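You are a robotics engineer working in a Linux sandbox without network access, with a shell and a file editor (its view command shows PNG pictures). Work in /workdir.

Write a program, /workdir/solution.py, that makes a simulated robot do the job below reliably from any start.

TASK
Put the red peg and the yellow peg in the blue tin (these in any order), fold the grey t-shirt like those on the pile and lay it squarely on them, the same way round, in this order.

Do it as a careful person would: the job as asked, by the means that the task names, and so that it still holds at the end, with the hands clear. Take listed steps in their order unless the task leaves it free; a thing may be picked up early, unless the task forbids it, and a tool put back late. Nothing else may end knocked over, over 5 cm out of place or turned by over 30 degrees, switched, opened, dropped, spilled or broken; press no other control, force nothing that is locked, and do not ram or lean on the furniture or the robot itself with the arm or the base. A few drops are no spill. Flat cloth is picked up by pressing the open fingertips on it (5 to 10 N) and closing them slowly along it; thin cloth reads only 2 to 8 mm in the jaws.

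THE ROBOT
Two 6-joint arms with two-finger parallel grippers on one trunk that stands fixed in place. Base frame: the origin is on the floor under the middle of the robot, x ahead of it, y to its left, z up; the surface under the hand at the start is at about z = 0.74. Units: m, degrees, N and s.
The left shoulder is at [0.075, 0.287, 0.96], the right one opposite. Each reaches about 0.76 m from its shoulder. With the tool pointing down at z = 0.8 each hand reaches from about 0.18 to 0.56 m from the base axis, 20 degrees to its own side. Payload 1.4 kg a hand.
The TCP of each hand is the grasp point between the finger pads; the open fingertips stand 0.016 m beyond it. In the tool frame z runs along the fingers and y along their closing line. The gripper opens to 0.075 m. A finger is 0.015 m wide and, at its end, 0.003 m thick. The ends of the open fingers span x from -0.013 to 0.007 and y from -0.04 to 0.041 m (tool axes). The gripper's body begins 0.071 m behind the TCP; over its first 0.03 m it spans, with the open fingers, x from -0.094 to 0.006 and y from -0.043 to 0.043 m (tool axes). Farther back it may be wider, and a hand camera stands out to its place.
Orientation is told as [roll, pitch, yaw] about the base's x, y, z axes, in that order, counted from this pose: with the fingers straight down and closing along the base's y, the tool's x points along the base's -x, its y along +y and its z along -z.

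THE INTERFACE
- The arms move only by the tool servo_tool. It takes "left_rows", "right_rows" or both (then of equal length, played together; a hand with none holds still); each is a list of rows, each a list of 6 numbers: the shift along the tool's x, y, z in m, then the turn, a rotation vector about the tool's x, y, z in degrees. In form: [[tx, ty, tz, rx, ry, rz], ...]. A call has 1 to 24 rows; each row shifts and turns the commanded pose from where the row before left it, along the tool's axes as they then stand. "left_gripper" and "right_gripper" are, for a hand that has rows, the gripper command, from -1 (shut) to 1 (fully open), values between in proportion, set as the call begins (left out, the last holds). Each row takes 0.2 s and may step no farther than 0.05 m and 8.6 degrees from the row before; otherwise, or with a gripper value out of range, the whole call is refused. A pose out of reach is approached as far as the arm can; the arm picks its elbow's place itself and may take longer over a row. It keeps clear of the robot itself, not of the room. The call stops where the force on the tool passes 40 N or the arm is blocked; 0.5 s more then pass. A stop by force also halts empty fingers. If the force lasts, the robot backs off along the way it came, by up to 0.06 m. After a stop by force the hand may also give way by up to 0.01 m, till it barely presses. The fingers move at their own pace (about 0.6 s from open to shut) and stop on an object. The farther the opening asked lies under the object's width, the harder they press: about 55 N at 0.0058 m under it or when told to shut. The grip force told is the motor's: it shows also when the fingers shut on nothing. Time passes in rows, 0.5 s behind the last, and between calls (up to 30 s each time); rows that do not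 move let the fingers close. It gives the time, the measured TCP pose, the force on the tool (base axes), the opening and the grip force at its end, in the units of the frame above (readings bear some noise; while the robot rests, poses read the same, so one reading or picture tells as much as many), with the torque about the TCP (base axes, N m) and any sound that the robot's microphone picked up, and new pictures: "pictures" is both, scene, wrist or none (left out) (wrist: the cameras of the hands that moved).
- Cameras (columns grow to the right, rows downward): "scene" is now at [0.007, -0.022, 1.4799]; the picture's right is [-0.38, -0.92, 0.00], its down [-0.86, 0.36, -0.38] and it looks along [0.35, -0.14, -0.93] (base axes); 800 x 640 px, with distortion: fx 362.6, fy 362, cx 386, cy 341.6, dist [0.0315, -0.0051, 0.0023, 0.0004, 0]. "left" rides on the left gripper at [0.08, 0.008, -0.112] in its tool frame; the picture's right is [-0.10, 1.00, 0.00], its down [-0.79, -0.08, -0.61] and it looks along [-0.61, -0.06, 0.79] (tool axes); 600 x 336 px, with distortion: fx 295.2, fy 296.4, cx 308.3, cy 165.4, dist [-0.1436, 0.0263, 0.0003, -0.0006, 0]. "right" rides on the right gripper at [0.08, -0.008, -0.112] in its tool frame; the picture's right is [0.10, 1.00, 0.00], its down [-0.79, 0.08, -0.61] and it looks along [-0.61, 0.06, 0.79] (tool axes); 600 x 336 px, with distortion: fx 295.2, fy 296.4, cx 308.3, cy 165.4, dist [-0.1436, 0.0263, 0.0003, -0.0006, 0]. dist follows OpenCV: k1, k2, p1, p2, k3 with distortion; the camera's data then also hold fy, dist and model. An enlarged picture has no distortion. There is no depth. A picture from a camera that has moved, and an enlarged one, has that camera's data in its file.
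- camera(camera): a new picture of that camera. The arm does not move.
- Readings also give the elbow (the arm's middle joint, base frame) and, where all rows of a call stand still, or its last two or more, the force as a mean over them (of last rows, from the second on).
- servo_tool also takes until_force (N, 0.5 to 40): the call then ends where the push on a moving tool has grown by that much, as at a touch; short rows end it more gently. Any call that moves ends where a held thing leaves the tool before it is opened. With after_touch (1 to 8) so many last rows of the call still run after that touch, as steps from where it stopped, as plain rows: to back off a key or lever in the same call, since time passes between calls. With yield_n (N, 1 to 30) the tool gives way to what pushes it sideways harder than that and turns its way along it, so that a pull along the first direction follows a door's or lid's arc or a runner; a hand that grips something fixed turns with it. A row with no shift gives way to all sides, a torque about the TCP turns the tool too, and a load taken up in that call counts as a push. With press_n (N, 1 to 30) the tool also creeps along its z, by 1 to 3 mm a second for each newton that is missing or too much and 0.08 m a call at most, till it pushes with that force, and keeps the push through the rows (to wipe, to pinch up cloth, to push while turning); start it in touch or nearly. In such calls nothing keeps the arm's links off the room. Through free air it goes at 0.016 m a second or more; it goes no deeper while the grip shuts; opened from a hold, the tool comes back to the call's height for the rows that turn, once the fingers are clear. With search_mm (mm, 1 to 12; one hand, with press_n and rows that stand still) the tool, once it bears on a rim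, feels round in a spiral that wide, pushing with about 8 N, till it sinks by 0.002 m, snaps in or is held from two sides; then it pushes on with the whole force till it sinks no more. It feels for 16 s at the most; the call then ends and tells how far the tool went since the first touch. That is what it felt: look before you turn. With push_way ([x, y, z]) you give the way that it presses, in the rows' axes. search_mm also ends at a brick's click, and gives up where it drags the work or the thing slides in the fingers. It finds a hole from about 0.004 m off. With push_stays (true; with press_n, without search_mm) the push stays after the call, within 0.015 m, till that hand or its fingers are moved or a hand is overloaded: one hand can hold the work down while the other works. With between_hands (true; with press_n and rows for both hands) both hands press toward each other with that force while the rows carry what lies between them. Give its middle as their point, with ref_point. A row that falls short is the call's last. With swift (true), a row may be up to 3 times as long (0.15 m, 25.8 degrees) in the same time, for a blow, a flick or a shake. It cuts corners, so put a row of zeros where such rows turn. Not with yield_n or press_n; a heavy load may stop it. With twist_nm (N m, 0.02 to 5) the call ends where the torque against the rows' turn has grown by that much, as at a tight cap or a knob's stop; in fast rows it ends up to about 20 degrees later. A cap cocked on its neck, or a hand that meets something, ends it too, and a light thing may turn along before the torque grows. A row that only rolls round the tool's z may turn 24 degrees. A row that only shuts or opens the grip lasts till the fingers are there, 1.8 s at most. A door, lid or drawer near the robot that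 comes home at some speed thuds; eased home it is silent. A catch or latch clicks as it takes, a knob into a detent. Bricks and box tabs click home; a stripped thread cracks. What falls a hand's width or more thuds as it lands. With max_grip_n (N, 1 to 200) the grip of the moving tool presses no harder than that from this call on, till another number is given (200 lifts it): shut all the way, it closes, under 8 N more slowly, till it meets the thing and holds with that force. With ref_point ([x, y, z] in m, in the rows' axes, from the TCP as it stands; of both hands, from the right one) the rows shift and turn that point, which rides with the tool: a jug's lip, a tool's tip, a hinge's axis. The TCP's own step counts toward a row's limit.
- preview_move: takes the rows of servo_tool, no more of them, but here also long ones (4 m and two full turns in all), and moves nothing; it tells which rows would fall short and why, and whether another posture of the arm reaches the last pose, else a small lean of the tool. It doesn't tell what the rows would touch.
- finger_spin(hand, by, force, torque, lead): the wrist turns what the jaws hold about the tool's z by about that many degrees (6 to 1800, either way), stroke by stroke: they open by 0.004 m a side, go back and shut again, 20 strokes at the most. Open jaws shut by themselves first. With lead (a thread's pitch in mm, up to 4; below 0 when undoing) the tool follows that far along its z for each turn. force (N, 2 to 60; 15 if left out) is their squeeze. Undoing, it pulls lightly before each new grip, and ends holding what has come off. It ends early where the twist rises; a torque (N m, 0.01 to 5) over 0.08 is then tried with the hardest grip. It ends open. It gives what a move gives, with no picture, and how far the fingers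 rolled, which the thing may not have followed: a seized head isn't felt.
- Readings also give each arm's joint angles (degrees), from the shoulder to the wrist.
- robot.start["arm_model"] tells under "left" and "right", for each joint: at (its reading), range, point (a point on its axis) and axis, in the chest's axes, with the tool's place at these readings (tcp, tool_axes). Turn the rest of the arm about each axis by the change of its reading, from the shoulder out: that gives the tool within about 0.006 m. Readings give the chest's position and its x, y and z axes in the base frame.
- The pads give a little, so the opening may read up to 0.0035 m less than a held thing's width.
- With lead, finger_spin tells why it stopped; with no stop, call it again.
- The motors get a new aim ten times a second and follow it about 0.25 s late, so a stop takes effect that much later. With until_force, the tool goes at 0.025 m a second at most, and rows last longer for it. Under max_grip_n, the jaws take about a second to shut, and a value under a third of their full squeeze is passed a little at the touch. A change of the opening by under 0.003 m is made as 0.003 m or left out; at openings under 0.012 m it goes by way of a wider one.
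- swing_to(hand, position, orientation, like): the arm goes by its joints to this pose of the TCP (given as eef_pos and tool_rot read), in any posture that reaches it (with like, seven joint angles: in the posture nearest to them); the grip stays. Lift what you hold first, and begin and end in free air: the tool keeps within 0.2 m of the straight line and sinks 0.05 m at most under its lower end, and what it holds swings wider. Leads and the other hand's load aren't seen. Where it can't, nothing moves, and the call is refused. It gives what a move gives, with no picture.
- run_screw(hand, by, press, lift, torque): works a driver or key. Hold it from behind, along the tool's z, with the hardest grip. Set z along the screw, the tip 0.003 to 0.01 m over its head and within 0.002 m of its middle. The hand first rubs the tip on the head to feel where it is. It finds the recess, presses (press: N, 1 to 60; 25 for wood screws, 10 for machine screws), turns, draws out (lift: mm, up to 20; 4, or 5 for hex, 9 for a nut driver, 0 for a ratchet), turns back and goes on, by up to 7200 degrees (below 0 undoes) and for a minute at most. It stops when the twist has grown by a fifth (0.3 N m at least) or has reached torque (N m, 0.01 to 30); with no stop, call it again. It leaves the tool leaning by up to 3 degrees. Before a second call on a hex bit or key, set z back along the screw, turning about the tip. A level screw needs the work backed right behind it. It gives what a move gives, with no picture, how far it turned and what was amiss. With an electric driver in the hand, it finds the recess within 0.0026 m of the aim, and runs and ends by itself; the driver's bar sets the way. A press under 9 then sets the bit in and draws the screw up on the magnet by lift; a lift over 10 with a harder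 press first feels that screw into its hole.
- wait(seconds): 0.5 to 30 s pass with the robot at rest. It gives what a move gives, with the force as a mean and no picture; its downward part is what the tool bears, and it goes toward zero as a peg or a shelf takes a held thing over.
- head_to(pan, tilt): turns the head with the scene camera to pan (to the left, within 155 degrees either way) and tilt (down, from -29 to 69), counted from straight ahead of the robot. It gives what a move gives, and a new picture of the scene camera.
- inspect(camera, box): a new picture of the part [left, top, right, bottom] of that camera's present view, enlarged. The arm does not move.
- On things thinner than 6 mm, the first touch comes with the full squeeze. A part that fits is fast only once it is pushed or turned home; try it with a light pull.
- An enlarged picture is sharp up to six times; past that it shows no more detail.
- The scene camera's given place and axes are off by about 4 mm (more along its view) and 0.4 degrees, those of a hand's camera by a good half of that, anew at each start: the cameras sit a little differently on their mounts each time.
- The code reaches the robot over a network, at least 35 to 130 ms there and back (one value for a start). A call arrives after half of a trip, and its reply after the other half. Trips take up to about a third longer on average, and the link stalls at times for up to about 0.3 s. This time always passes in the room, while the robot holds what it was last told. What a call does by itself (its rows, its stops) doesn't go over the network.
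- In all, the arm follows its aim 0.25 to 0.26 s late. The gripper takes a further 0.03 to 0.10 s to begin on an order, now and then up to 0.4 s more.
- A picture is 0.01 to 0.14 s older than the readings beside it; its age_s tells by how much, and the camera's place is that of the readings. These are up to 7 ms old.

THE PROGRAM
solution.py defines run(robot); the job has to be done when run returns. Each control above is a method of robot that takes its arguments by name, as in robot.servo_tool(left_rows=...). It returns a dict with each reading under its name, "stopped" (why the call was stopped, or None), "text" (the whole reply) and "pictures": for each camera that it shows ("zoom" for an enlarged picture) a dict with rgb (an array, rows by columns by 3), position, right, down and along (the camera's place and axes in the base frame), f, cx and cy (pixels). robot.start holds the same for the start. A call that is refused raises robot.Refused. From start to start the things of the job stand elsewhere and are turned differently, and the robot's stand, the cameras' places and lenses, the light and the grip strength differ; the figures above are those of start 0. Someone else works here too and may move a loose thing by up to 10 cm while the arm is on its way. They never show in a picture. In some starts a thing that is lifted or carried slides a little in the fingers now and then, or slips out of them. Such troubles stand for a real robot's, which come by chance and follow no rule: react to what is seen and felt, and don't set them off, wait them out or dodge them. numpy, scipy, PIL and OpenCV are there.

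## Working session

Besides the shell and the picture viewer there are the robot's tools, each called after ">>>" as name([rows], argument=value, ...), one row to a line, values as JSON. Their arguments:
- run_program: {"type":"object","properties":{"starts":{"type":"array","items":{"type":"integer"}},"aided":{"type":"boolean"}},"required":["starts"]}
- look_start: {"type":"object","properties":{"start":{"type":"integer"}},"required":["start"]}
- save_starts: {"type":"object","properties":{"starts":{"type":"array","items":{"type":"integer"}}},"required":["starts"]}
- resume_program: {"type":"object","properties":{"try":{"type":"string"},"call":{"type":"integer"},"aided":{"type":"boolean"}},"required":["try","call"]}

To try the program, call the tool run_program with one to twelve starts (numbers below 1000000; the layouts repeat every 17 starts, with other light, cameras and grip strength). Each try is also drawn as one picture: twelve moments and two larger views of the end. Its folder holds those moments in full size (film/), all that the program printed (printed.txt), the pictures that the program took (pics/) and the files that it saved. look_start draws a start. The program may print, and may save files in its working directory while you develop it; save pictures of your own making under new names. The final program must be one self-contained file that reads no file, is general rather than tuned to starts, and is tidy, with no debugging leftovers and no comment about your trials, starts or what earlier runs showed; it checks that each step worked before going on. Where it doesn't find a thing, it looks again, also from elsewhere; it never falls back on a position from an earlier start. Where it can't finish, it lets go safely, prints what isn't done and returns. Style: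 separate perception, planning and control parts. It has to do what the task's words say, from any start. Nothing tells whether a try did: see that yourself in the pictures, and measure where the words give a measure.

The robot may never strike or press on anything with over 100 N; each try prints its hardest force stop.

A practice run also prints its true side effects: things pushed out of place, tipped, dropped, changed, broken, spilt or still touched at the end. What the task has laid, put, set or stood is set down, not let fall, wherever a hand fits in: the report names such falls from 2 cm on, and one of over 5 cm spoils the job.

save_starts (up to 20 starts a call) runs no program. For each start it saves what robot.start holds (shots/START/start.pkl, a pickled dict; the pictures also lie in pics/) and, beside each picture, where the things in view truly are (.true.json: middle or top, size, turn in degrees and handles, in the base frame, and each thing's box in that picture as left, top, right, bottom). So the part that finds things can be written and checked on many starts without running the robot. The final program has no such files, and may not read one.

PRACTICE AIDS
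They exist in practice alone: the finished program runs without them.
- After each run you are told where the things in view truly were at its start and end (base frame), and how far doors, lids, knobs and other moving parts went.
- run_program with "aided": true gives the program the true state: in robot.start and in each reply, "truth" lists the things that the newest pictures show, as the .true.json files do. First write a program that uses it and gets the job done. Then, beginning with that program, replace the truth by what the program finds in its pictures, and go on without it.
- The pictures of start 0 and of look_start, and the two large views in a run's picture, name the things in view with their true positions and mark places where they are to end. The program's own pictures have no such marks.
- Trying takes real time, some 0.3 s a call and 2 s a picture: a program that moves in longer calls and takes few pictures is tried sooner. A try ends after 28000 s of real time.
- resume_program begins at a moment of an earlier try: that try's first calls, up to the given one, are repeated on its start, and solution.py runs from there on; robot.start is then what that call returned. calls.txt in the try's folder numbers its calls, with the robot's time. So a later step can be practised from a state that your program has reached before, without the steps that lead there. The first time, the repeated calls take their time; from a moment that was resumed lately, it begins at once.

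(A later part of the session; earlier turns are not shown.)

```bash
cd /workdir && cat src/3_plan.py
```

```text
# ======================================================================================
# Planning
# ======================================================================================

UPPER_ARM, FOREARM, ELBOW_OFFSET = 0.264, 0.2522, 13.8
WRIST_LINK, WRIST_TO_TCP = 0.074, np.array([0.044, 0, 0.1663])
# The outermost points of a hand in its tool frame: its camera, then its body's corners.
HAND_CORNERS = np.array([(x, side * y, z) for x, y, z in
                         ((0.097, 0.01, -0.128), (-0.092, 0.061, -0.061), (0.005, 0.061, -0.059))
                         for side in (-1, 1)])
HAND_CAMERA, CAMERA_RADIUS = np.array([0.08, 0, -0.112]), 0.035
WRIST_ROOM = 0.145          # between a wrist and the other arm
TRAVEL_HEIGHT = 0.85
GOOD_MARGIN = 10


def azimuth(hand, point):
    return heading(np.asarray(point)[:2] - SHOULDER[hand][:2])


def sag(hand, tip):
    """How far a stretched arm hangs below its readings."""
    return np.array([0, 0, -0.03 * max(0.0, distance(tip, SHOULDER[hand]) - 0.3)])


def grid(*ranges):
    return [values.ravel() for values in np.meshgrid(*ranges, indexing="ij")]


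def reach_margin(hand, tcp, axes):
    """The degrees left to the nearest joint stop; 1.7 mm left to full stretch count as one."""
    wrist = tcp - axes @ WRIST_TO_TCP - SHOULDER[hand]
    radius = np.linalg.norm(wrist[..., :2], axis=-1)
    outward = at_height(wrist[..., :2] / radius[..., None], 0)
    fingers, back = axes[..., 2], -axes[..., 0]
    pitch = np.arctan2(-(fingers * outward).sum(-1), -fingers[..., 2])
    sideways = np.arcsin(np.clip(np.cross(outward, fingers)[..., 2], -1, 1))
    ahead = np.cos(pitch)[..., None] * outward - np.sin(pitch)[..., None] * [0, 0, 1]
    roll = np.arctan2((back * np.cross(ahead, fingers)).sum(-1), (back * ahead).sum(-1))
    out, up = radius + WRIST_LINK * np.sin(pitch) - 0.02, wrist[..., 2] + WRIST_LINK * np.cos(pitch)
    span = np.hypot(out, up)

    def angle_between(a, b, opposite):
        return np.arccos(np.clip((a * a + b * b - opposite ** 2) / (2 * a * b), -1, 1))

    shoulder = np.degrees(np.arctan2(out, up) - angle_between(UPPER_ARM, span, FOREARM))
    elbow = 180 - np.degrees(angle_between(UPPER_ARM, FOREARM, span)) + ELBOW_OFFSET
    bend = 180 + np.degrees(pitch) - shoulder - elbow
    return np.min([600 * (UPPER_ARM + FOREARM - span), 175 - elbow, 88 - np.abs(bend),
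                   88 - np.abs(np.degrees(sideways)), 118 - np.abs(np.degrees(roll))], axis=0)


def hand_corners(tcp, axes):
    return tcp[..., None, :] + np.einsum("...ij,kj->...ki", axes, HAND_CORNERS)


def plate_clearance(tcp, axes):
    x, y, z = np.moveaxis(hand_corners(tcp, axes), -1, 0)
    return np.max([x - PLATE_FRONT, z - PLATE_TOP, np.abs(y) - PLATE_HALF_WIDTH], axis=0).min(axis=-1)


def table_clearance(tcp, axes):
    camera = (tcp + axes @ HAND_CAMERA)[..., 2] - CAMERA_RADIUS
    return np.minimum(camera, hand_corners(tcp, axes)[..., 2].min(axis=-1) - 0.012) - TABLE


def shortfall(hand, tcp, axes, margin=GOOD_MARGIN):
    """By how much poses miss being well within reach and clear all round; zero if they don't."""
    clearance = np.minimum(plate_clearance(tcp, axes) - 0.014, table_clearance(tcp, axes))
    return 1.5 * np.maximum(0, margin - reach_margin(hand, tcp, axes)) + 1000 * np.maximum(0, -clearance)


def hand_pose(hand, tip, yaw, tilt, roll=0.0, level=False, partner=None, under=None):
    """The workable pose with the fingertips at tip that is nearest to these angles.

    With level, the roll is kept, so that both fingertips meet the cloth. With partner, the
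    place of the other hand's fingertips, the hand keeps to its own half of the room between.
    With under, the pose of the other hand, the wrist keeps clear of the arm that reaches past.
    """
    tip = np.asarray(tip, float)
    turns, tilts, rolls = grid(np.arange(-45, 46, 5), np.arange(-24, 49, 2),
                               [0] if level else np.arange(-32, 33, 4))
    axes = tool_axes(yaw + turns, tilt + tilts, roll + rolls)
    tcp = tip - tip_offset(axes)
    cost = (turns / 12) ** 2 + (tilts / 12) ** 2 + (rolls / 10) ** 2 + shortfall(hand, tcp, axes)
    if partner is not None:
        across = (hand_corners(tcp, axes) - tip)[..., :2] @ direction(heading(partner[:2] - tip[:2]))
        cost += 1000 * np.maximum(0, across.max(axis=1) - distance(partner, tip) / 2)
    if under is not None:
        arm = Frame(SHOULDER[OTHER[hand]][:2], azimuth(OTHER[hand], under.tcp - under.axes @ WRIST_TO_TCP))
        cost += 1000 * np.maximum(0, WRIST_ROOM - SIDE[hand] * arm.to_own(tcp - axes @ WRIST_TO_TCP)[:, 1])
    return Pose(tip, axes[np.argmin(cost)])


def within_reach(hand, pose):
    """The pose, drawn towards the shoulder and away from the plate as far as needed."""
    inward = -0.004 * at_height(direction(azimuth(hand, pose.tip)), 0)
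    while distance(pose.tip, SHOULDER[hand]) > 0.3 and reach_margin(hand, pose.tcp, pose.axes) < 3:
        pose = pose.shifted(inward)
    while plate_clearance(pose.tcp, pose.axes) < 0.01:
        pose = pose.shifted([0.003, 0, 0.002])
    return pose


def route(hand, start, goal, height=TRAVEL_HEIGHT, steps=8):
    """A way up to a free height, round the shoulder without swinging wide, and down to the goal."""
    def polar(pose):
        bearing = azimuth(hand, pose.tip)
        yaw, tilt, roll = pose.angles
        return np.array([bearing, distance(pose.tip, SHOULDER[hand]), max(pose.tip[2], height),
                         wrap(yaw - bearing), tilt, roll])

    poses, side = [], SIDE[hand]
    widest = max(side * start.tip[1], side * goal.tip[1], 0.45)
    for bearing, radius, z, yaw, tilt, roll in np.linspace(polar(start), polar(goal), steps + 1):
        outward = side * direction(bearing)[1]
        if outward > 0:
            radius = min(radius, (widest - side * SHOULDER[hand][1]) / outward)
        tip = at_height(SHOULDER[hand][:2] + radius * direction(bearing), z)
        poses.append(within_reach(hand, Pose(tip, tool_axes(bearing + yaw, tilt, roll))))
    return poses + [goal]


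# Where the arms hide nothing from the scene camera.
PARKED = {"left": Pose(np.array([0.25, 0.42, 0.985]), tool_axes(20, 10)),
          "right": Pose(np.array([0.07, -0.57, 0.965]), tool_axes(-88, 10))}


# ---------------------------------------------------------------------------- pegs

@dataclass(frozen=True)
class HeldPeg:
    """A peg's middle and its axes (along, across, up), in the tool frame."""
    middle: np.ndarray
    axes: np.ndarray

    @staticmethod
    def taken(peg, ground, pose):
        yaw = pose.angles[0]
        along = direction(yaw + wrap(peg.yaw - yaw, 180))
        lengthwise = at_height(direction(yaw), 0)
        reach = (peg.origin - pose.tcp[:2]) @ along
        middle = reach * lengthwise + [0, 0, ground + PEG_SIZE[2] / 2 - pose.tcp[2]]
        axes = np.array([lengthwise, np.cross([0, 0, 1], lengthwise), [0, 0, 1]])
        return HeldPeg(middle @ pose.axes, axes @ pose.axes)

    @property
    def corners(self):
        signs = np.transpose(grid((-1, 1), (-1, 1), (-1, 1)))
        return self.middle + (signs * PEG_SIZE / 2) @ self.axes

    def slid(self, by):
        return HeldPeg(self.middle + by * self.axes[0], self.axes)


def plan_peg_grasp(hand, peg, ground, tin, yaw=None):
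    """A grasp across the peg; the farther the tin, the flatter, and the nearer to one end.

    With yaw, the hand keeps to that way round if it can.
    """
    far = distance(tin.origin, SHOULDER[hand])
    tilt = np.interp(far, [0.5, 0.6, 0.7], [10, 22, 36])
    from_middle = np.interp(far, [0.6, 0.75], [0, 0.025])
    yaws, tilts, rolls = grid((peg.yaw, peg.yaw + 180), np.arange(0, 61, 2), np.arange(-20, 21, 4))
    axes = tool_axes(yaws, tilts, rolls)
    fingers = axes[:, :, 2]
    beyond = fingers[:, :2] * (PEG_SIZE[2] / 2 - 0.003) / -fingers[:, 2:]
    tips = at_height(peg.origin - from_middle * direction(yaws).T + beyond, ground + 0.003)
    tcp = tips - tip_offset(axes)
    wanted = azimuth(hand, peg.origin) if yaw is None else yaw
    best = np.argmin(((tilts - tilt) / 12) ** 2 + (rolls / 5) ** 2 + (wrap(yaws - wanted) / 60) ** 2
                     + shortfall(hand, tcp, axes) + shortfall(hand, tcp + [0, 0, 0.04], axes, 2))
    return Pose(tips[best], axes[best])


def plan_peg_release(hand, tin, held, lane):
    """The pose that brings the held peg lowest and clearest into the tin; lane picks its half."""
    turns, tilts, nearer, aside = grid(np.arange(-45, 46, 5), np.arange(8, 65, 2),
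                                       np.arange(0, 0.03, 0.004), np.arange(0, 0.017, 0.004))
    yaws = azimuth(hand, tin.origin) + turns
    axes = tool_axes(yaws, tilts)
    along, across = direction(yaws).T, direction(yaws + 90).T
    spots = tin.origin - nearer[:, None] * along + lane * aside[:, None] * across
    footprint = np.stack([spots + a * PEG_SIZE[0] / 2 * along + b * PEG_SIZE[1] / 2 * across
                          for a in (-1, 1) for b in (-1, 1)], axis=1)
    room = (TIN_INSIDE / 2 - np.abs(tin.to_own(footprint))).min(axis=(1, 2))

    fingers = np.transpose(grid([0.007], [-0.016, 0.016], np.arange(0.016, -0.07, -0.006)))
    tcp = at_height(spots, TIN_FLOOR) - axes @ held.middle
    points = tcp[:, None] + np.einsum("nij,kj->nki", axes, np.vstack([held.corners, fingers]))
    inside = (np.abs(tin.to_own(points)) < TIN_INSIDE / 2 - 0.002).all(axis=-1)
    fall = (np.where(inside, TIN_FLOOR, TIN_RIM) + 0.004 - points[..., 2]).max(axis=1)
    fall += np.maximum(0, -0.008 - table_clearance(tcp + fall[:, None] * [0, 0, 1], axes))
    tcp[:, 2] += fall
    stretch = 1.7 * np.maximum(0, 3.6 - reach_margin(hand, tcp, axes))
    best = np.argmax(1000 * (np.minimum(room, 0.013) + 0.25 * aside - 0.15 * fall) - stretch)
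    return Pose(tcp[best] + tip_offset(axes[best]) - 0.005 * at_height(along[best], 0), axes[best])


def plan_tin_lookout(hand, tin, release):
    """A pose over the tin's near side from which the hand's camera sees the tin round the fingers."""
    yaw, tilt, _ = release.angles
    back = min(0.05 * np.tan(np.radians(min(tilt + 30, 80))), 0.125)
    return hand_pose(hand, at_height(tin.origin - back * direction(yaw), TIN_RIM + 0.035), yaw, tilt - 3)


# ---------------------------------------------------------------------------- folding

# Where the sides are pinched, in the shirt's frame (left side).
SLEEVE_GRIP, HEM_GRIP = np.array([0.371, 0.268]), np.array([0.028, 0.173])
SIDE_OPENING, SHOULDER_OPENING, CORNER_OPENING = 0.034, 0.036, 0.055
HALF_WIDTH = 0.103          # of the strip that the folded sides leave; it spreads a little later on
SHOULDER_REACH = 0.6        # the x up to which the hands can take the shoulders


def plan_work_place(shirt, tin):
    """Where the shirt is to lie for folding: both hands reach both sides, clear of the tin."""
    fold = FOLDED_SIZE[1] / 2
    sleeve_v = SLEEVE_GRIP[1] - 0.02 - 2 * fold
    reached = (("left", (SLEEVE_GRIP[0], -sleeve_v)), ("left", HEM_GRIP * [1, -1]),
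               ("right", (SLEEVE_GRIP[0], sleeve_v)))
    nearest = max(PLATE_FRONT + 0.065, shirt.origin[0] - 0.02)
    options = []
    for x, y in zip(*grid(nearest + np.arange(0, 0.021, 0.005), np.arange(-0.2, 0.1, 0.005))):
        place = Frame(np.array([x, y]), 0.0)
        cost = sum(max(0, distance(place.to_base(point), SHOULDER[hand]) - 0.58) ** 2
                   for hand, point in reached)
        pull = place.origin - shirt.origin
        cost += 3 * max(0, 2.2 * pull[0] - pull[1]) ** 2     # a pull at the side must go sideways
        if tin is not None:
            corners = place.to_own(tin_shell(tin))
            strip = Box(np.array([SHIRT_LENGTH / 2 - 0.01, -0.2]), 0, np.array([SHIRT_LENGTH - 0.02, 0.4 + 2 * fold]))
            cost += 100 * max(0, 0.025 - signed_distance(strip.polygon, corners).min()) ** 2
        options.append((cost, place))
    return min(options, key=lambda option: option[0])[1]


def hanging_loss(height, tautness=0.12):
    """How much nearer than its length a dragged cloth's edge is when it is held that high."""
    length = np.sqrt(height ** 2 + 2 * tautness * height)
    return length - tautness * np.arcsinh(length / tautness)


def held_spot(frame, pinch, opening, middle):
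    """The spot that a pinch holds, in a frame: what lay under the finger nearer the cloth's middle."""
    way = direction(pinch.angles[0] + 90)
    return frame.to_own(pinch.tip[:2] + opening / 2 * way * np.sign(way @ (middle - pinch.tip[:2])))


def pinch_attempts(pose, inward):
    """A pinch, then others farther in on the cloth; most lean on the outer finger, to catch the edge."""
    yaw, tilt, roll = pose.angles
    inner_finger = np.sign(direction(yaw + 90) @ inward[:2])
    return [Pose(pose.tip + deeper * inward, tool_axes(yaw, tilt, roll + lean * inner_finger))
            for deeper, lean in ((0, 1.5), (0.003, 3.5), (0.006, -2))]


def hand_path(hand, tips, first, last, shares=None, under=None):
    """Poses through tips; shares tell how far the hand's angles have gone over from first to last."""
    shares = shares or np.linspace(0, 1, len(tips) + 1)[1:]
    return [hand_pose(hand, tip, *np.add(first, share * np.subtract(last, first)), under=other)
            for tip, share, other in zip(tips, shares, under or [None] * len(tips))]


def plan_lookout(hand, pinch, height=0.04):
    """A pose over a pinch from which the hand's camera sees the spot beyond the fingertips."""
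    yaw, tilt, _ = pinch.angles
    ahead = max(0, 0.04 - height * np.tan(np.radians(min(tilt + 32, 80))))
    return within_reach(hand, pinch.shifted(at_height(ahead * direction(yaw), height)))


def plan_side_pinches(shirt, side):
    """The pinches on a side of the shirt: the other side's hand at the hem, its own at the sleeve."""
    sign, hem_angles = SIDE[side], {"left": (0, -25), "right": (-50, 25)}[side]
    sleeve_tip, hem_tip = at_height(shirt.to_base(np.array([SLEEVE_GRIP, HEM_GRIP]) * [1, sign]), TABLE)
    sleeve = hand_pose(side, sleeve_tip, -18 * sign, 22, level=True)
    return {OTHER[side]: hand_pose(OTHER[side], hem_tip, *hem_angles, level=True, under=sleeve), side: sleeve}


@dataclass(frozen=True)
class SideHold:
    """How a hand carries its part of a side."""
    height: float       # while it drags the shirt
    loss: float         # how much nearer than its length the cloth then is
    tautening: float    # how far it is shifted towards the collar
    dragging: tuple     # its angles while it drags
    laying: tuple       # and as it lays the side down
    way_over: tuple     # (past the fold, height) in lengths of the flap, and the share of its turn


# The hem's flap is short and stiff: it is lifted till it hangs, and then lowered from above.
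SLEEVE_WAY = ((0, 0.87, 0.25), (0.5, 0.75, 0.5), (0.87, 0.43, 0.75), (0.985, 0.15, 1))
HEM_WAY = ((0, 1, 0.6), (0.5, 1.3, 1), (0.9, 0.75, 1), (1, 0, 1))
SIDE_HOLDS = {"left": {"right": SideHold(0.04, 0.002, 0.002, (5, -10, 30), (5, -12, 38), HEM_WAY),
                       "left": SideHold(0.115, 0.018, 0.005, (-5, 28, 0), (-30, 40, 0), SLEEVE_WAY)},
              "right": {"left": SideHold(0.04, 0.006, 0.002, (-40, 15, -15), (-5, -8, -35), HEM_WAY),
                        "right": SideHold(0.115, 0.018, 0.008, (5, 28, 0), (30, 40, 0), SLEEVE_WAY)}}
LAYING_HEIGHT = 0.023


def side_paths(side, tips, first, last, shares):
    """Both hands' paths along a side; on the right, the left hand reaches past under the right arm."""
    paths = {}
    for hand in (side, OTHER[side]):
        paths[hand] = hand_path(hand, tips[hand], first[hand], last[hand], shares.get(hand), paths.get("right"))
    return paths


def pinched_spots(shirt, side, pinches):
    """The spots of a side, in the shirt's frame, that these pinches take."""
    middle = shirt.to_base([SHIRT_LENGTH / 2, 0])
    return {hand: held_spot(shirt, pinches[hand], SIDE_OPENING, middle) + [hold.tautening, 0]
            for hand, hold in SIDE_HOLDS[side].items()}


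def dragged_spots(shirt, side, spots, poses):
    """Those spots, set right by where the hands are once they have drawn the cloth taut."""
    own = {hand: shirt.to_own(pose.tip) for hand, pose in poses.items()}
    return {hand: np.array([(spots[hand][0] + own[hand][0]) / 2, own[hand][1] + SIDE[side] * hold.loss])
            for hand, hold in SIDE_HOLDS[side].items()}


def plan_side_drag(shirt, place, side, pinches):
    """Lift a side and drag the shirt to its place by it."""
    sign, holds, tips = SIDE[side], SIDE_HOLDS[side], {}
    for hand, spot in pinched_spots(shirt, side, pinches).items():
        hold = holds[hand]
        start = pinches[hand].tip[:2] - sign * hanging_loss(hold.height) * shirt.axes[1]
        end = place.to_base(spot - [0, sign * 1.3 * hold.loss])
        tips[hand] = at_height(np.linspace(start, end, 3), TABLE + hold.height)
    return side_paths(side, tips, {hand: pose.angles for hand, pose in pinches.items()},
                      {hand: hold.dragging for hand, hold in holds.items()}, {})


def plan_side_fold(shirt, side, spots, widths):
    """Take the held spots over, so that the side is left that wide at the hem and at the shoulder."""
    sign, holds, tips = SIDE[side], SIDE_HOLDS[side], {}
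    for (hand, hold), width in zip(holds.items(), widths):
        flap = sign * spots[hand][1] - width
        tips[hand] = [at_height(shirt.to_base([spots[hand][0], sign * (width - past * flap)]),
                                TABLE + max(LAYING_HEIGHT, 0.006 + up * flap)) for past, up, _ in hold.way_over]
    return side_paths(side, tips, {hand: hold.dragging for hand, hold in holds.items()},
                      {hand: hold.laying for hand, hold in holds.items()},
                      {hand: [share for _, _, share in hold.way_over] for hand, hold in holds.items()})


def plan_right_widths(left):
    """At the hem the right side makes up for the left one; at the shoulder it keeps the collar in the middle."""
    return HALF_WIDTH + np.array([-0.3, 0.5]) * np.clip(left - HALF_WIDTH, -0.02, 0.02)


def plan_narrowing(shirt, side, poses, excess):
    """Draw a laid side farther in where it is too wide; None if it isn't."""
    if max(excess) < 0.005:
        return None
    paths = {}
    for hand, too_wide in zip(SIDE_HOLDS[side], np.clip(excess, 0, 0.02)):
        shift, pose = at_height(-2 * too_wide * SIDE[side] * shirt.axes[1], 0), poses[hand]
        paths[hand] = [pose.shifted(0.6 * shift).raised(too_wide), pose.shifted(shift)]
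    return paths


def plan_laying_back(hand, path, now, outward):
    """The way back along a path from where a hand has got to, to lay its cloth out flat again."""
    reached = int(np.argmin([np.linalg.norm(pose.tip - now.tip) for pose in path]))
    back = path[:reached][::-1] or [now]
    tip = back[-1].tip[:2] + hanging_loss(max(0, back[-1].tip[2] - TABLE)) * outward
    return back + [hand_pose(hand, at_height(tip, TABLE + 0.012), *back[-1].angles[:2])]


def plan_pull_nearer(strip, outline):
    """The right hand's stroke, near the hem, that brings the shoulders within reach; None if they are."""
    shift = max(corner[0] for corner in shoulder_corners(strip, outline).values()) - SHOULDER_REACH
    if shift < 0.015:
        return None
    shift = np.array([-shift - 0.008, 0])
    hem = strip.corner((-1, 0))
    start = hem + max(0.06, PLATE_FRONT + 0.075 - shift[0] - hem[0]) * strip.axes[0]
    end = hand_pose("right", at_height(start + shift, TABLE + 0.006), strip.yaw, -10, level=True)
    return {"right": [end.shifted(at_height(-shift, 0)), end]}


def shoulder_corners(strip, outline):
    return {hand: outline.extreme(direction(strip.yaw + 55 * side)) for hand, side in SIDE.items()}


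def edge_pinch(hand, point, outward, tilt, inside=0.012, lean=7, partner=None):
    """A pinch over a thick edge: one finger on the table outside it and one on the cloth."""
    bearing = azimuth(hand, point)
    yaw = bearing + wrap(heading(outward) + 90 - bearing, 180)
    outer_finger = np.sign(direction(yaw + 90) @ outward)
    tip = at_height(point - inside * outward, TABLE + 0.008)
    return hand_pose(hand, tip, yaw, tilt, -lean * outer_finger, level=True, partner=partner)


def plan_shoulder_pinches(strip, outline):
    corners = shoulder_corners(strip, outline)
    return {hand: edge_pinch(hand, corners[hand] - 0.014 * side * strip.axes[1],
                             direction(strip.yaw + 17 * side), 25, 0.002, 2, corners[OTHER[hand]])
            for hand, side in SIDE.items()}


def plan_both_hands(frame, profile, half_span, angles):
    """Paths side by side along a frame's u; profile and the left hand's angles go by waypoint."""
    return {hand: [hand_pose(hand, at_height(frame.to_base([u, side * half_span]), z),
                             side * yaw + frame.yaw, tilt, side * roll,
                             partner=frame.to_base([u, -side * half_span]))
                   for (u, z), (yaw, tilt, roll) in zip(profile, angles)]
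            for hand, side in SIDE.items()}


def plan_turning_stroke(bundle, goal):
    """Both hands' poses as they press near opposite corners and turn the bundle to goal."""
    turn = goal.yaw - bundle.yaw
    way = [Frame(origin, bundle.yaw + turn * share)
           for origin, share in zip(np.linspace(bundle.origin, goal.origin, 5), np.linspace(0, 1, 5))]
    spots = np.transpose(grid((-1, 1), (-1, 1))) * (bundle.size / 2 - [0.045, 0.035])
    left = max(spots, key=lambda spot: way[2].to_base(spot)[1])
    paths = {}
    for hand, spot in (("left", left), ("right", -left)):
        yaw = azimuth(hand, way[2].to_base(spot)) - way[2].yaw
        paths[hand] = [hand_pose(hand, at_height(place.to_base(spot * spread), TABLE + 0.012), yaw + place.yaw, 10,
                                 partner=place.to_base(-spot))
                       for place, spread in zip(way, (1, 1.03, 1.04, 1.04, 1.04))]
    return paths


def trailing_yaw(bundle, lever, way):
    """A bundle's yaw once it has been drawn through way, by the spot at lever from its centre."""
    yaw, inertia = bundle.yaw, (bundle.size ** 2).sum() / 12 + lever @ lever
    for step in np.repeat(np.diff(way, axis=0) / 10, 10, axis=0):
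        arm = Frame(np.zeros(2), yaw).to_base(lever)
        yaw += np.degrees((arm[0] * step[1] - arm[1] * step[0]) / inertia)
    return yaw


def plan_drawing_on(hand, bundle, outline, pile, pinch):
    """The way of the held corner, bent so that the bundle comes to trail square on the pile."""
    held = held_spot(bundle, pinch, CORNER_OPENING, bundle.origin)
    lever = held - bundle.to_own(outline.middle)
    start, end = bundle.to_base(held), pile.to_base(held - [(pile.size[0] - bundle.size[0]) / 4, 0])
    pull = direction(pile.yaw + heading(lever))
    bends = [end - 0.6 * distance(start, end) * pull + aside * direction(heading(pull) + 90)
             for aside in np.arange(-0.04, 0.041, 0.004)]
    bend = min(bends, key=lambda bend: abs(wrap(trailing_yaw(bundle, lever, [start, bend, end]) - pile.yaw)))
    tips = [at_height(place, PILE_TOP + height) for place, height in (
        (pinch.tip[:2] + 0.02 * pull, 0.022), (bend, 0.054), ((bend + end) / 2, 0.085),
        (end - 0.012 * pull, 0.085), (end + 0.003 * pull, 0.02))]
    return hand_path(hand, tips, pinch.angles, (heading(pull) + 90, 25, 8)), pull
```

```bash
cd /workdir && cat src/4_act.py src/5_job.py
```

```text
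# ======================================================================================
# Control
# ======================================================================================

STRAIGHT_UP = np.array([0, 0, 0.008])


class Arms:
    """Moves the hands. Poses are true ones: the readings' known error is allowed for."""

    MOST_ROWS = 24

    def __init__(self, robot):
        self.robot, self.reply = robot, robot.start
        self.error = {hand: np.zeros(3) for hand in SIDE}

    def reading(self, hand):
        roll, pitch, yaw = self.reply[hand + "_tool_rot"]
        axes = tool_axes(yaw, -pitch, roll)
        return Pose(np.array(self.reply[hand + "_eef_pos"]) + tip_offset(axes), axes)

    def pose(self, hand):
        read = self.reading(hand)
        return read.shifted(self.error[hand] + sag(hand, read.tip))

    def poses(self):
        return {hand: self.pose(hand) for hand in SIDE}

    def opening(self, hand):
        return self.reply[hand + "_grip_width"]

    def holds(self, hand):
        return self.opening(hand) > 0.0004 and self.reply[hand + "_grasp_force"] > 4.5

    def correct(self, hand, shift):
        """Take note that the fingertips truly lie that far from where they are read."""
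        read = self.reading(hand)
        self.error[hand] = shift - sag(hand, read.tip)

    def workable(self, hand, pose):
        """The pose, leant as far as it takes to stay within reach with the readings' error."""
        read = pose.shifted(-at_height(self.error[hand], 0))
        if shortfall(hand, read.tcp, read.axes, GOOD_MARGIN - 3) < 1:
            return pose
        return Pose(pose.tip, hand_pose(hand, read.tip, *pose.angles, level=True).axes)

    def look(self, hand):
        return Picture(self.robot.camera(camera=hand)["pictures"][hand])

    def _play(self, rows, grips, **options):
        """Play the rows; tell how many were done before one fell short."""
        grips = {hand + "_gripper": float(np.clip(2 * width / FULL_OPENING - 1, -1, 1))
                 for hand, width in (grips or {}).items()}
        count = len(next(iter(rows.values())))
        for first in range(0, count, self.MOST_ROWS):
            part = {hand + "_rows": rows[hand][first:first + self.MOST_ROWS] for hand in rows}
            self.reply = self.robot.servo_tool(**part, **grips, **options)
            stopped = self.reply["stopped"]
            if stopped and "left the tool" in stopped:
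                return count
            if stopped:
                raise Setback(f"a move was stopped ({stopped})")
            short = re.search(r"as far as the arm can: row (\d+)", self.reply["text"])
            if short:
                return first + int(short.group(1)) - 1
        return count

    def _rows(self, stages, step, turn):
        """The rows from where the hands have got to through the stages, and each row's stage."""
        now = {hand: self.reading(hand) for hand in stages[0]}
        rows, stage_of_row = {hand: [] for hand in now}, []
        for index, stage in enumerate(stages):
            goals = {hand: goal.shifted(-self.error[hand] - sag(hand, goal.tip))
                     for hand, goal in stage.items()}
            count = int(np.ceil(max(max(np.linalg.norm(goal.tcp - now[hand].tcp) / step,
                                        np.linalg.norm(now[hand].turn_to(goal)) / turn, 1)
                                    for hand, goal in goals.items())))
            for hand, goal in goals.items():
                poses = [now[hand].towards(goal, share) for share in np.linspace(0, 1, count + 1)]
                rows[hand] += [np.r_[(b.tcp - a.tcp) @ a.axes, a.turn_to(b)].tolist()
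                               for a, b in zip(poses, poses[1:])]
            stage_of_row += [index] * count
            now = goals
        return rows, stage_of_row

    def follow(self, paths, step=0.025, turn=7.0, grips=None, rest=0, must_arrive=True, **options):
        """Move the hands through their poses together; a pose that they can't reach is left out."""
        stages = [dict(zip(paths, goals)) for goals in zip(*paths.values())]
        while stages:
            rows, stage_of_row = self._rows(stages, step, turn)
            done = self._play({hand: rows[hand] + [[0] * 6] * rest for hand in rows}, grips, **options)
            stages = stages[stage_of_row[done] + 1:] if done < len(stage_of_row) else []
        for hand, path in paths.items():
            if must_arrive and np.linalg.norm(self.pose(hand).tip - path[-1].tip) > 0.04:
                raise Setback(f"the {hand} hand did not get where it was sent")

    def go(self, goals, **options):
        self.follow({hand: [goal] for hand, goal in goals.items()}, **options)

    def settle(self, goals):
        """Take out what the soft joints have left of the way to the goals."""
        if any(np.linalg.norm(self.pose(hand).tip - goal.tip) > 0.003 for hand, goal in goals.items()):
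            self.go(goals)

    def stay(self, hands, rows=1, grips=None, **options):
        self._play({hand: [[0] * 6] * rows for hand in hands}, grips, **options)

    def travel(self, goals, height=TRAVEL_HEIGHT, step=0.04, grips=None):
        paths = {hand: route(hand, self.pose(hand), goal, height) for hand, goal in goals.items()}
        self.follow(paths, step=step, turn=8.0, grips=grips)

    def park(self):
        self.error = {hand: np.zeros(3) for hand in SIDE}
        away = {hand: pose for hand, pose in PARKED.items()
                if np.linalg.norm(self.pose(hand).tip - pose.tip) > 0.03}
        if not away:
            return
        try:
            self.travel(away)
        except Setback:
            for hand, pose in away.items():
                self.go({hand: self.pose(hand).shifted([0.02, 0, 0.04])}, must_arrive=False)
                self.travel({hand: pose})

    def pressing(self, hand, force):
        """The options of a call that keeps the hand pressed down."""
        return {"press_n": force, "push_way": (-self.reading(hand).axes[2]).tolist()}

    def touch_down(self, hand, pose, force):
        """Bring the fingertips down on what lies at the pose, till they sink no more."""
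        self.go({hand: pose.raised(0.004)}, rest=3, **self.pressing(hand, force))
        for _ in range(4):
            before = self.pose(hand).tip[2]
            self.stay([hand], 2, **self.pressing(hand, force))
            if before - self.pose(hand).tip[2] < 0.003:
                return
        raise Setback(f"the {hand} hand found nothing to press on")

    def pinch(self, hand, pose, opening, ground=TABLE):
        """Press the open fingertips on cloth and close them along it; tell whether they hold."""
        pose = self.workable(hand, pose)
        self.go({hand: pose.raised(0.016)}, grips={hand: opening}, rest=1)
        for _ in range(2):
            if distance(self.pose(hand).tip, pose.tip) > 0.004:
                self.go({hand: pose.raised(0.014)}, rest=1)
        self.touch_down(hand, pose, 7)
        self.error[hand][2] += ground + 0.003 - self.pose(hand).tip[2]
        for width in (0.03, 0.012):
            if width < opening - 0.015:
                self.stay([hand], grips={hand: width}, **self.pressing(hand, 7))
        self.stay([hand], grips={hand: 0})
        return self.holds(hand)

    def carry(self, paths, step=0.02):
        """Take the held cloth along the paths."""
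        paths = {hand: [self.workable(hand, pose) for pose in path] for hand, path in paths.items()}
        self.follow(paths, step=step, grips={hand: 0 for hand in paths}, must_arrive=False)
        for hand in paths:
            if not self.holds(hand):
                raise Slip(f"the shirt slipped out of the {hand} hand")
        self.settle({hand: path[-1] for hand, path in paths.items()})

    def rise(self, shifts):
        """Shift the hands a little, each its own way, and lift them clear."""
        paths = {}
        for hand, shift in shifts.items():
            out = self.pose(hand).shifted(shift)
            paths[hand] = [within_reach(hand, out),
                           self.workable(hand, hand_pose(hand, out.raised(0.06).tip, *out.angles))]
        self.follow(paths, must_arrive=False)

    def let_go(self, aways, opening=0.024):
        """Open the hands and draw them out of the cloth."""
        self.stay(aways, grips={hand: opening for hand in aways})
        self.rise(aways)

    def push_along(self, paths, opening, force=6, step=0.015):
        """Press the open fingertips on folded cloth and take it along the paths over the table."""
        self.travel({hand: path[0].raised(0.025) for hand, path in paths.items()},
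                    grips={hand: opening for hand in paths})
        for hand, path in paths.items():
            self.touch_down(hand, path[0], force)
        offsets = {hand: self.pose(hand).tip - path[0].tip for hand, path in paths.items()}
        self.follow({hand: [pose.shifted(offsets[hand]) for pose in path[1:]] for hand, path in paths.items()},
                    step=step, turn=6.0, must_arrive=False, press_n=force)
        self.rise({hand: STRAIGHT_UP for hand in paths})

# ======================================================================================
# The job
# ======================================================================================

class Job:
    """The steps of the job. Each looks before it acts and checks what came of it."""

    PEG_HAND = "left"

    def __init__(self, robot):
        self.arms, self.eyes, self.refusal = Arms(robot), Eyes(robot), robot.Refused
        self.tin = None         # the inside of the tin
        self.shirt = None       # the frame at the shirt's hem, while its sides are folded
        self.folds = {}         # how wide each side that is folded in is, at hem and shoulder
        self.bundle = None      # the shirt's rectangle after that, with u towards the collar
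        self.last_seen = None   # that rectangle before it was last moved
        self.pile = None

    def survey(self, name, finder, place=None, radius=0.35):
        self.arms.park()
        return self.eyes.find(name, finder, place, radius)

    # ------------------------------------------------------------------------ pegs

    def locate_tin(self):
        rough = self.tin or self.survey("blue tin", find_tin)
        self.tin = self.survey("blue tin", find_tin, rough.origin, 0.22)

    def peg_is_stowed(self, colour):
        self.locate_tin()
        return peg_is_in_tin(self.eyes.close_up(self.tin.origin, 0.15), colour, self.tin)

    def stow_peg(self, colour, lane):
        if not self.peg_is_stowed(colour):
            self.set_peg_down(colour, self.pick_peg(colour), lane)
            if not self.peg_is_stowed(colour):
                raise Setback("it did not land inside the tin")

    def locate_peg(self, colour):
        """The peg and the height at which it lies: on the table, or with an end on the tin's rim."""
        name = colour + " peg"
        peg = self.survey(name, lambda picture: find_peg(picture, colour), (self.tin.origin + [0.2, 0.1]) / 2)
        if signed_distance(self.tin.polygon, peg.origin)[0] > 0.025:
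            return peg, TABLE
        ground = TIN_RIM - 0.012
        return self.survey(name, lambda picture: find_peg(picture, colour, ground), self.tin.origin, 0.15), ground

    def pick_peg(self, colour):
        hand, arms = self.PEG_HAND, self.arms
        peg, ground = self.locate_peg(colour)
        grasp = plan_peg_grasp(hand, peg, ground, self.tin)
        for _ in range(3):
            arms.travel({hand: grasp.raised(0.045)}, height=ground + 0.07, grips={hand: 0.04})
            peg = find_peg(arms.look(hand), colour, ground)
            if peg is None:
                raise Setback("it is not under the hand")
            aimed, grasp = grasp, plan_peg_grasp(hand, peg, ground, self.tin, grasp.angles[0])
            if distance(grasp.tip, aimed.tip) < 0.025 and np.linalg.norm(aimed.turn_to(grasp)) < 25:
                break
        arms.go({hand: grasp.raised(0.02)}, rest=1)
        if ground == TABLE:
            arms.touch_down(hand, grasp, 3)
            if arms.pose(hand).tip[2] > TABLE + 0.02:
                raise Setback("a finger came down on something")
            arms.error[hand][2] += TABLE - arms.pose(hand).tip[2]
            grasp = arms.pose(hand).raised(0.004)
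        arms.go({hand: grasp})
        arms.stay([hand], grips={hand: 0})
        if arms.opening(hand) < 0.005:
            raise Setback("the fingers missed it")
        return HeldPeg.taken(peg, ground, arms.pose(hand))

    def set_peg_down(self, colour, held, lane):
        hand, arms = self.PEG_HAND, self.arms
        tin = self.tin
        for _ in range(3):
            lookout = plan_tin_lookout(hand, tin, plan_peg_release(hand, tin, held, lane))
            arms.travel({hand: lookout}, height=lookout.tip[2], step=0.03)
            picture, read = arms.look(hand), arms.reading(hand)
            if arms.opening(hand) < 0.005:
                raise Setback("it slipped out of the fingers")
            slid = peg_in_hand(picture, colour, read.tcp + read.axes @ held.middle, read.axes @ held.axes[0])
            held = held.slid(slid or 0)
            seen = tin_from_hand(picture, read.tip, tin)
            if seen is None:
                raise Setback("the tin is not ahead of the hand")
            tin, moved = seen, distance(seen.origin, tin.origin) > 0.035
            if not moved:
                break
        arms.error[hand][:2] = 0
        release = plan_peg_release(hand, tin, held, lane)
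        lowest = (release.tcp + held.corners @ release.axes.T)[:, 2].min()
        above = release.raised(max(0, TIN_RIM + 0.012 - min(lowest, release.tip[2])))
        arms.go({hand: above})
        arms.go({hand: release}, step=0.012)
        arms.settle({hand: release})
        arms.stay([hand], grips={hand: arms.opening(hand) + 0.012})
        arms.go({hand: within_reach(hand, above.shifted(-0.01 * release.axes[:, 2]))})
        arms.travel({hand: lookout.raised(0.06)})

    # ------------------------------------------------------------------------ cloth

    def take_hold(self, pinches, opening, outline, radius):
        """Pinch the cloth at these poses, after setting each hand right by what its camera shows."""
        arms = self.arms
        for hand, pose in pinches.items():
            arms.travel({hand: plan_lookout(hand, pose)}, grips={hand: opening})
            error = hand_error(arms.look(hand), arms.reading(hand).tip, outline, radius)
            if error is not None:
                arms.correct(hand, error)
            inward = at_height(direction(heading(outline.middle - pose.tip[:2])), 0)
            if not any(arms.pinch(hand, again, opening) for again in pinch_attempts(pose, inward)):
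                raise Setback(f"the {hand} hand got no hold of the shirt")

    def carry_or_lay_back(self, paths, outward, came_by=None, step=0.02):
        """Carry cloth with both hands; if one loses it, the other lays it out flat again."""
        arms = self.arms
        try:
            arms.carry(paths, step)
        except Slip:
            for hand in filter(arms.holds, SIDE):
                way = came_by[hand] + paths[hand] if came_by else [arms.pose(hand)]
                arms.let_go({OTHER[hand]: STRAIGHT_UP})
                arms.carry({hand: plan_laying_back(hand, way, arms.pose(hand), outward)})
            raise

    def fold_side(self, side, outline, place, widths):
        """Drag the shirt to place by a side, and fold that in till it is that wide at hem and shoulder."""
        arms, outward = self.arms, SIDE[side] * place.axes[1]
        middle = place.to_base([SHIRT_LENGTH / 2, 0])
        pinches = plan_side_pinches(self.shirt, side)
        self.take_hold(pinches, SIDE_OPENING, outline, 0.4)
        spots, drag = pinched_spots(self.shirt, side, pinches), plan_side_drag(self.shirt, place, side, pinches)
        self.shirt = place
        self.carry_or_lay_back(drag, outward)
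        seen = self.eyes.glance(lambda picture: find_lifted_shirt(picture, place, side, self.folds), middle, 0.38)
        if seen is not None:
            self.shirt, spots = seen, dragged_spots(seen, side, spots, arms.poses())
        over = plan_side_fold(self.shirt, side, spots, widths + V["margin"])
        self.carry_or_lay_back(over, outward, {hand: path[-1:] for hand, path in drag.items()})
        for _ in range(2):
            seen = self.eyes.glance(
                lambda picture: find_held_fold(picture, self.shirt, side, {**self.folds, side: widths}), middle, 0.38)
            narrowing = seen and plan_narrowing(seen[0], side, arms.poses(), seen[1] - widths)
            if not narrowing:
                break
            arms.carry(narrowing)
        arms.let_go({side: at_height(-0.03 * outward, 0.003), OTHER[side]: at_height(-0.015 * outward, 0.006)})

    def fold_left_side(self):
        rough, _ = self.survey("flat shirt", find_flat_shirt)
        self.shirt, outline = self.survey("flat shirt", find_flat_shirt,
                                          rough.to_base([SHIRT_LENGTH / 2, 0]), 0.4)
        self.fold_side("left", outline, plan_work_place(self.shirt, self.tin), np.full(2, HALF_WIDTH))

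    def fold_right_side(self):
        self.shirt, outline, left = self.survey(
            "half-folded shirt", lambda picture: find_half_folded_shirt(picture, self.shirt),
            self.shirt.to_base([SHIRT_LENGTH / 2, -0.05]), 0.38)
        self.folds["left"] = left
        place = Frame(self.shirt.to_base([-0.01, -0.03]), self.shirt.yaw)
        self.bundle = Box(place.to_base([NECK / 2, 0]), place.yaw, np.array([NECK, 2 * HALF_WIDTH]))
        self.fold_side("right", outline, place, plan_right_widths(left))

    def locate_bundle(self, z=TABLE + 3 * LAYER):
        before = self.last_seen or self.bundle
        self.bundle, outline = self.survey(
            "folded shirt", lambda picture: find_bundle(picture, before, self.bundle, z),
            self.bundle.origin, self.bundle.size[0] / 2 + 0.16)
        self.last_seen = self.bundle
        return outline

    def pull_nearer(self):
        """Slide the strip towards the robot till the hands reach its shoulders; give its outline."""
        for _ in range(3):
            outline = self.locate_bundle(TABLE + 2 * LAYER)
            stroke = plan_pull_nearer(self.bundle, outline)
            if stroke is None:
                return outline
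            self.arms.push_along(stroke, FULL_OPENING, force=6, step=0.009)
        raise Setback("the shoulders did not come within reach")

    def fold_shoulders_over(self):
        """Lift the shoulders, which draws the hem away from the robot, and lay them on the hem."""
        outline = self.pull_nearer()
        strip = self.bundle
        pinches = plan_shoulder_pinches(strip, outline)
        held = np.array([held_spot(strip, pose, SHOULDER_OPENING, strip.origin) for pose in pinches.values()])
        beyond = (outline.contour @ strip.axes[0]).max() - strip.to_base(held.mean(axis=0)) @ strip.axes[0]
        half_span = distance(*held) / 2 + 0.005
        self.take_hold(pinches, SHOULDER_OPENING, outline, 0.25)
        start, y = np.mean([pose.tip[:2] for pose in pinches.values()], axis=0)
        lane, height, top = Frame(np.array([0, y]), 0.0), 0.22, start + 0.01
        first = np.mean([pose.angles * [side, 1, side] for pose, side in zip(pinches.values(), SIDE.values())], axis=0)
        hanging = (-70, 30, 8)
        lift = plan_both_hands(lane, [(start - 0.01, TABLE + 0.05), (start - 0.005, TABLE + 0.14), (top, TABLE + height)],
                               half_span, np.linspace(first, hanging, 4)[1:])
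        self.carry_or_lay_back(lift, lane.axes[0], {hand: [pose] for hand, pose in pinches.items()}, 0.025)
        expected = Frame(lane.to_base([top - SHIRT_LENGTH + beyond + hanging_loss(height, 0.06), 0]), 0.0)
        hem = find_hem(self.eyes.close_up(expected.to_base([0.05, 0]), 0.2), expected) or expected
        end, reach = beyond - 0.008, FOLDED_SIZE[0] - beyond
        profile = [(end + reach * ahead, TABLE + 0.015 + reach * up)
                   for ahead, up in ((1, 0.9), (0.65, 0.68), (0.35, 0.42), (0.12, 0.18), (0, 0.02))]
        over = plan_both_hands(hem, profile, half_span, np.linspace(hanging, (-90, 25, 18), 5))
        self.carry_or_lay_back(over, lane.axes[0], lift, 0.025)
        self.bundle = Box(hem.to_base([FOLDED_SIZE[0] / 2 - 0.005, 0]), hem.yaw + 180, FOLDED_SIZE)
        PEEK(self, "laid", self.bundle.origin, 0.28, dict(hem=hem, strip=strip, held=held))
        self.arms.let_go({hand: at_height(-0.04 * hem.axes[0], 0.003) for hand in SIDE})

    def turn_round(self):
        """Turn the bundle on the table, with both hands pressed on it, till it lies like the pile."""
        self.locate_pile()
        for _ in range(4):
            self.locate_bundle()
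            bundle = self.bundle
            turn = wrap(self.pile.yaw - bundle.yaw)
            if abs(turn) < 15:
                return
            goal = Box(np.array([0.43, -0.06]), bundle.yaw + turn / np.ceil(abs(turn) / 110), bundle.size)
            self.arms.push_along(plan_turning_stroke(bundle, goal), 0.04)
            self.bundle = goal
        raise Setback("the folded shirt did not turn round")

    def locate_pile(self):
        def finder(picture):
            return find_pile(picture, self.bundle.origin)
        rough = self.pile or self.survey("pile", finder, self.bundle.origin - [0, 0.25], 0.5)[0]
        self.pile, outline = self.survey("pile", finder, rough.origin, 0.28)
        return outline

    def bring_beside_pile(self):
        """Slide the bundle to where its diagonal is in line with the pile's."""
        hand = "right"
        self.locate_pile()
        goal = self.pile.to_base(FOLDED_SIZE + 0.01)
        for _ in range(3):
            self.locate_bundle()
            bundle = self.bundle
            turn = wrap(self.pile.yaw - bundle.yaw)
            if distance(bundle.origin, goal) < 0.035 and abs(turn) < 12:
                return
            yaw, tilt, _ = hand_pose(hand, at_height(goal, TABLE + 0.04), azimuth(hand, goal), 10, level=True).angles
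            own = self.pile.to_own(bundle.origin)
            corner = self.pile.to_base([max(own[0], FOLDED_SIZE[0]), max(own[1], FOLDED_SIZE[1] + 0.02)])
            stops = [bundle.origin, (corner + (bundle.origin + goal) / 2) / 2,
                     goal + 0.012 * direction(heading(goal - bundle.origin))]
            path = [hand_pose(hand, at_height(stop, TABLE + 0.015), yaw - turn * (1 - share), tilt, level=True)
                    for stop, share in zip(stops, (0, 0.5, 1))]
            self.arms.push_along({hand: path}, FULL_OPENING, force=7, step=0.009)
            self.bundle = Box(goal, self.pile.yaw, bundle.size)

    def draw_onto_pile(self):
        """Draw the bundle onto the pile along their common diagonal, by its near corner."""
        hand, pile = "right", self.pile
        outline = self.locate_bundle()
        bundle = self.bundle
        outward = direction(heading(bundle.corner((-1, -1)) - bundle.origin))
        pinch = edge_pinch(hand, outline.extreme(outward), outward, 10)
        self.take_hold({hand: pinch}, CORNER_OPENING, outline, 0.2)
        path, pull = plan_drawing_on(hand, bundle, outline, pile, pinch)
        self.bundle = Box(pile.origin, pile.yaw, bundle.size)
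        self.arms.carry({hand: path}, step=0.015)
        PEEK(self, "onpile", pile.origin, 0.28, dict(pile=pile, bundle=bundle))
        self.arms.let_go({hand: at_height(0.017 * pull, 0.008)}, opening=0.028)

    # ------------------------------------------------------------------------ all of it

    def make_safe(self):
        """Set down what the hands hold, let go of it and park."""
        arms = self.arms
        for hand in SIDE:
            with suppress(Setback, self.refusal):
                pose = arms.pose(hand)
                if arms.holds(hand) and arms.opening(hand) < 0.024:
                    arms.go({hand: pose.raised(min(0, TABLE + 0.02 - pose.tip[2]))}, until_force=15)
            with suppress(Setback, self.refusal):
                if arms.opening(hand) < 0.03 or pose.tip[2] < TRAVEL_HEIGHT:
                    arms.let_go({hand: STRAIGHT_UP}, opening=0.04)
        with suppress(Setback, self.refusal):
            arms.park()

    def attempt(self, name, step):
        """Do a step, beginning it afresh after a setback; tell whether it got done."""
        for _ in range(4):
            try:
                step()
                return True
            except (Setback, self.refusal) as setback:
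                print(f"While trying to {name}: {setback}.")
                self.make_safe()
        return False

    def steps(self):
        return (("put the red peg in the tin", lambda: self.stow_peg("red", 1)),
                ("put the yellow peg in the tin", lambda: self.stow_peg("yellow", -1)),
                ("fold the shirt's left side in", self.fold_left_side),
                ("fold its right side in", self.fold_right_side),
                ("fold its shoulders over", self.fold_shoulders_over),
                ("turn it round", self.turn_round),
                ("bring it beside the pile", self.bring_beside_pile),
                ("lay it on the pile", self.draw_onto_pile))


def run(robot):
    job = Job(robot)
    steps = job.steps()
    for index, (name, step) in enumerate(steps):
        if not job.attempt(name, step):
            print(f"Not done: {'; '.join(name for name, _ in steps[index:])}.")
            return
    job.arms.park()
```

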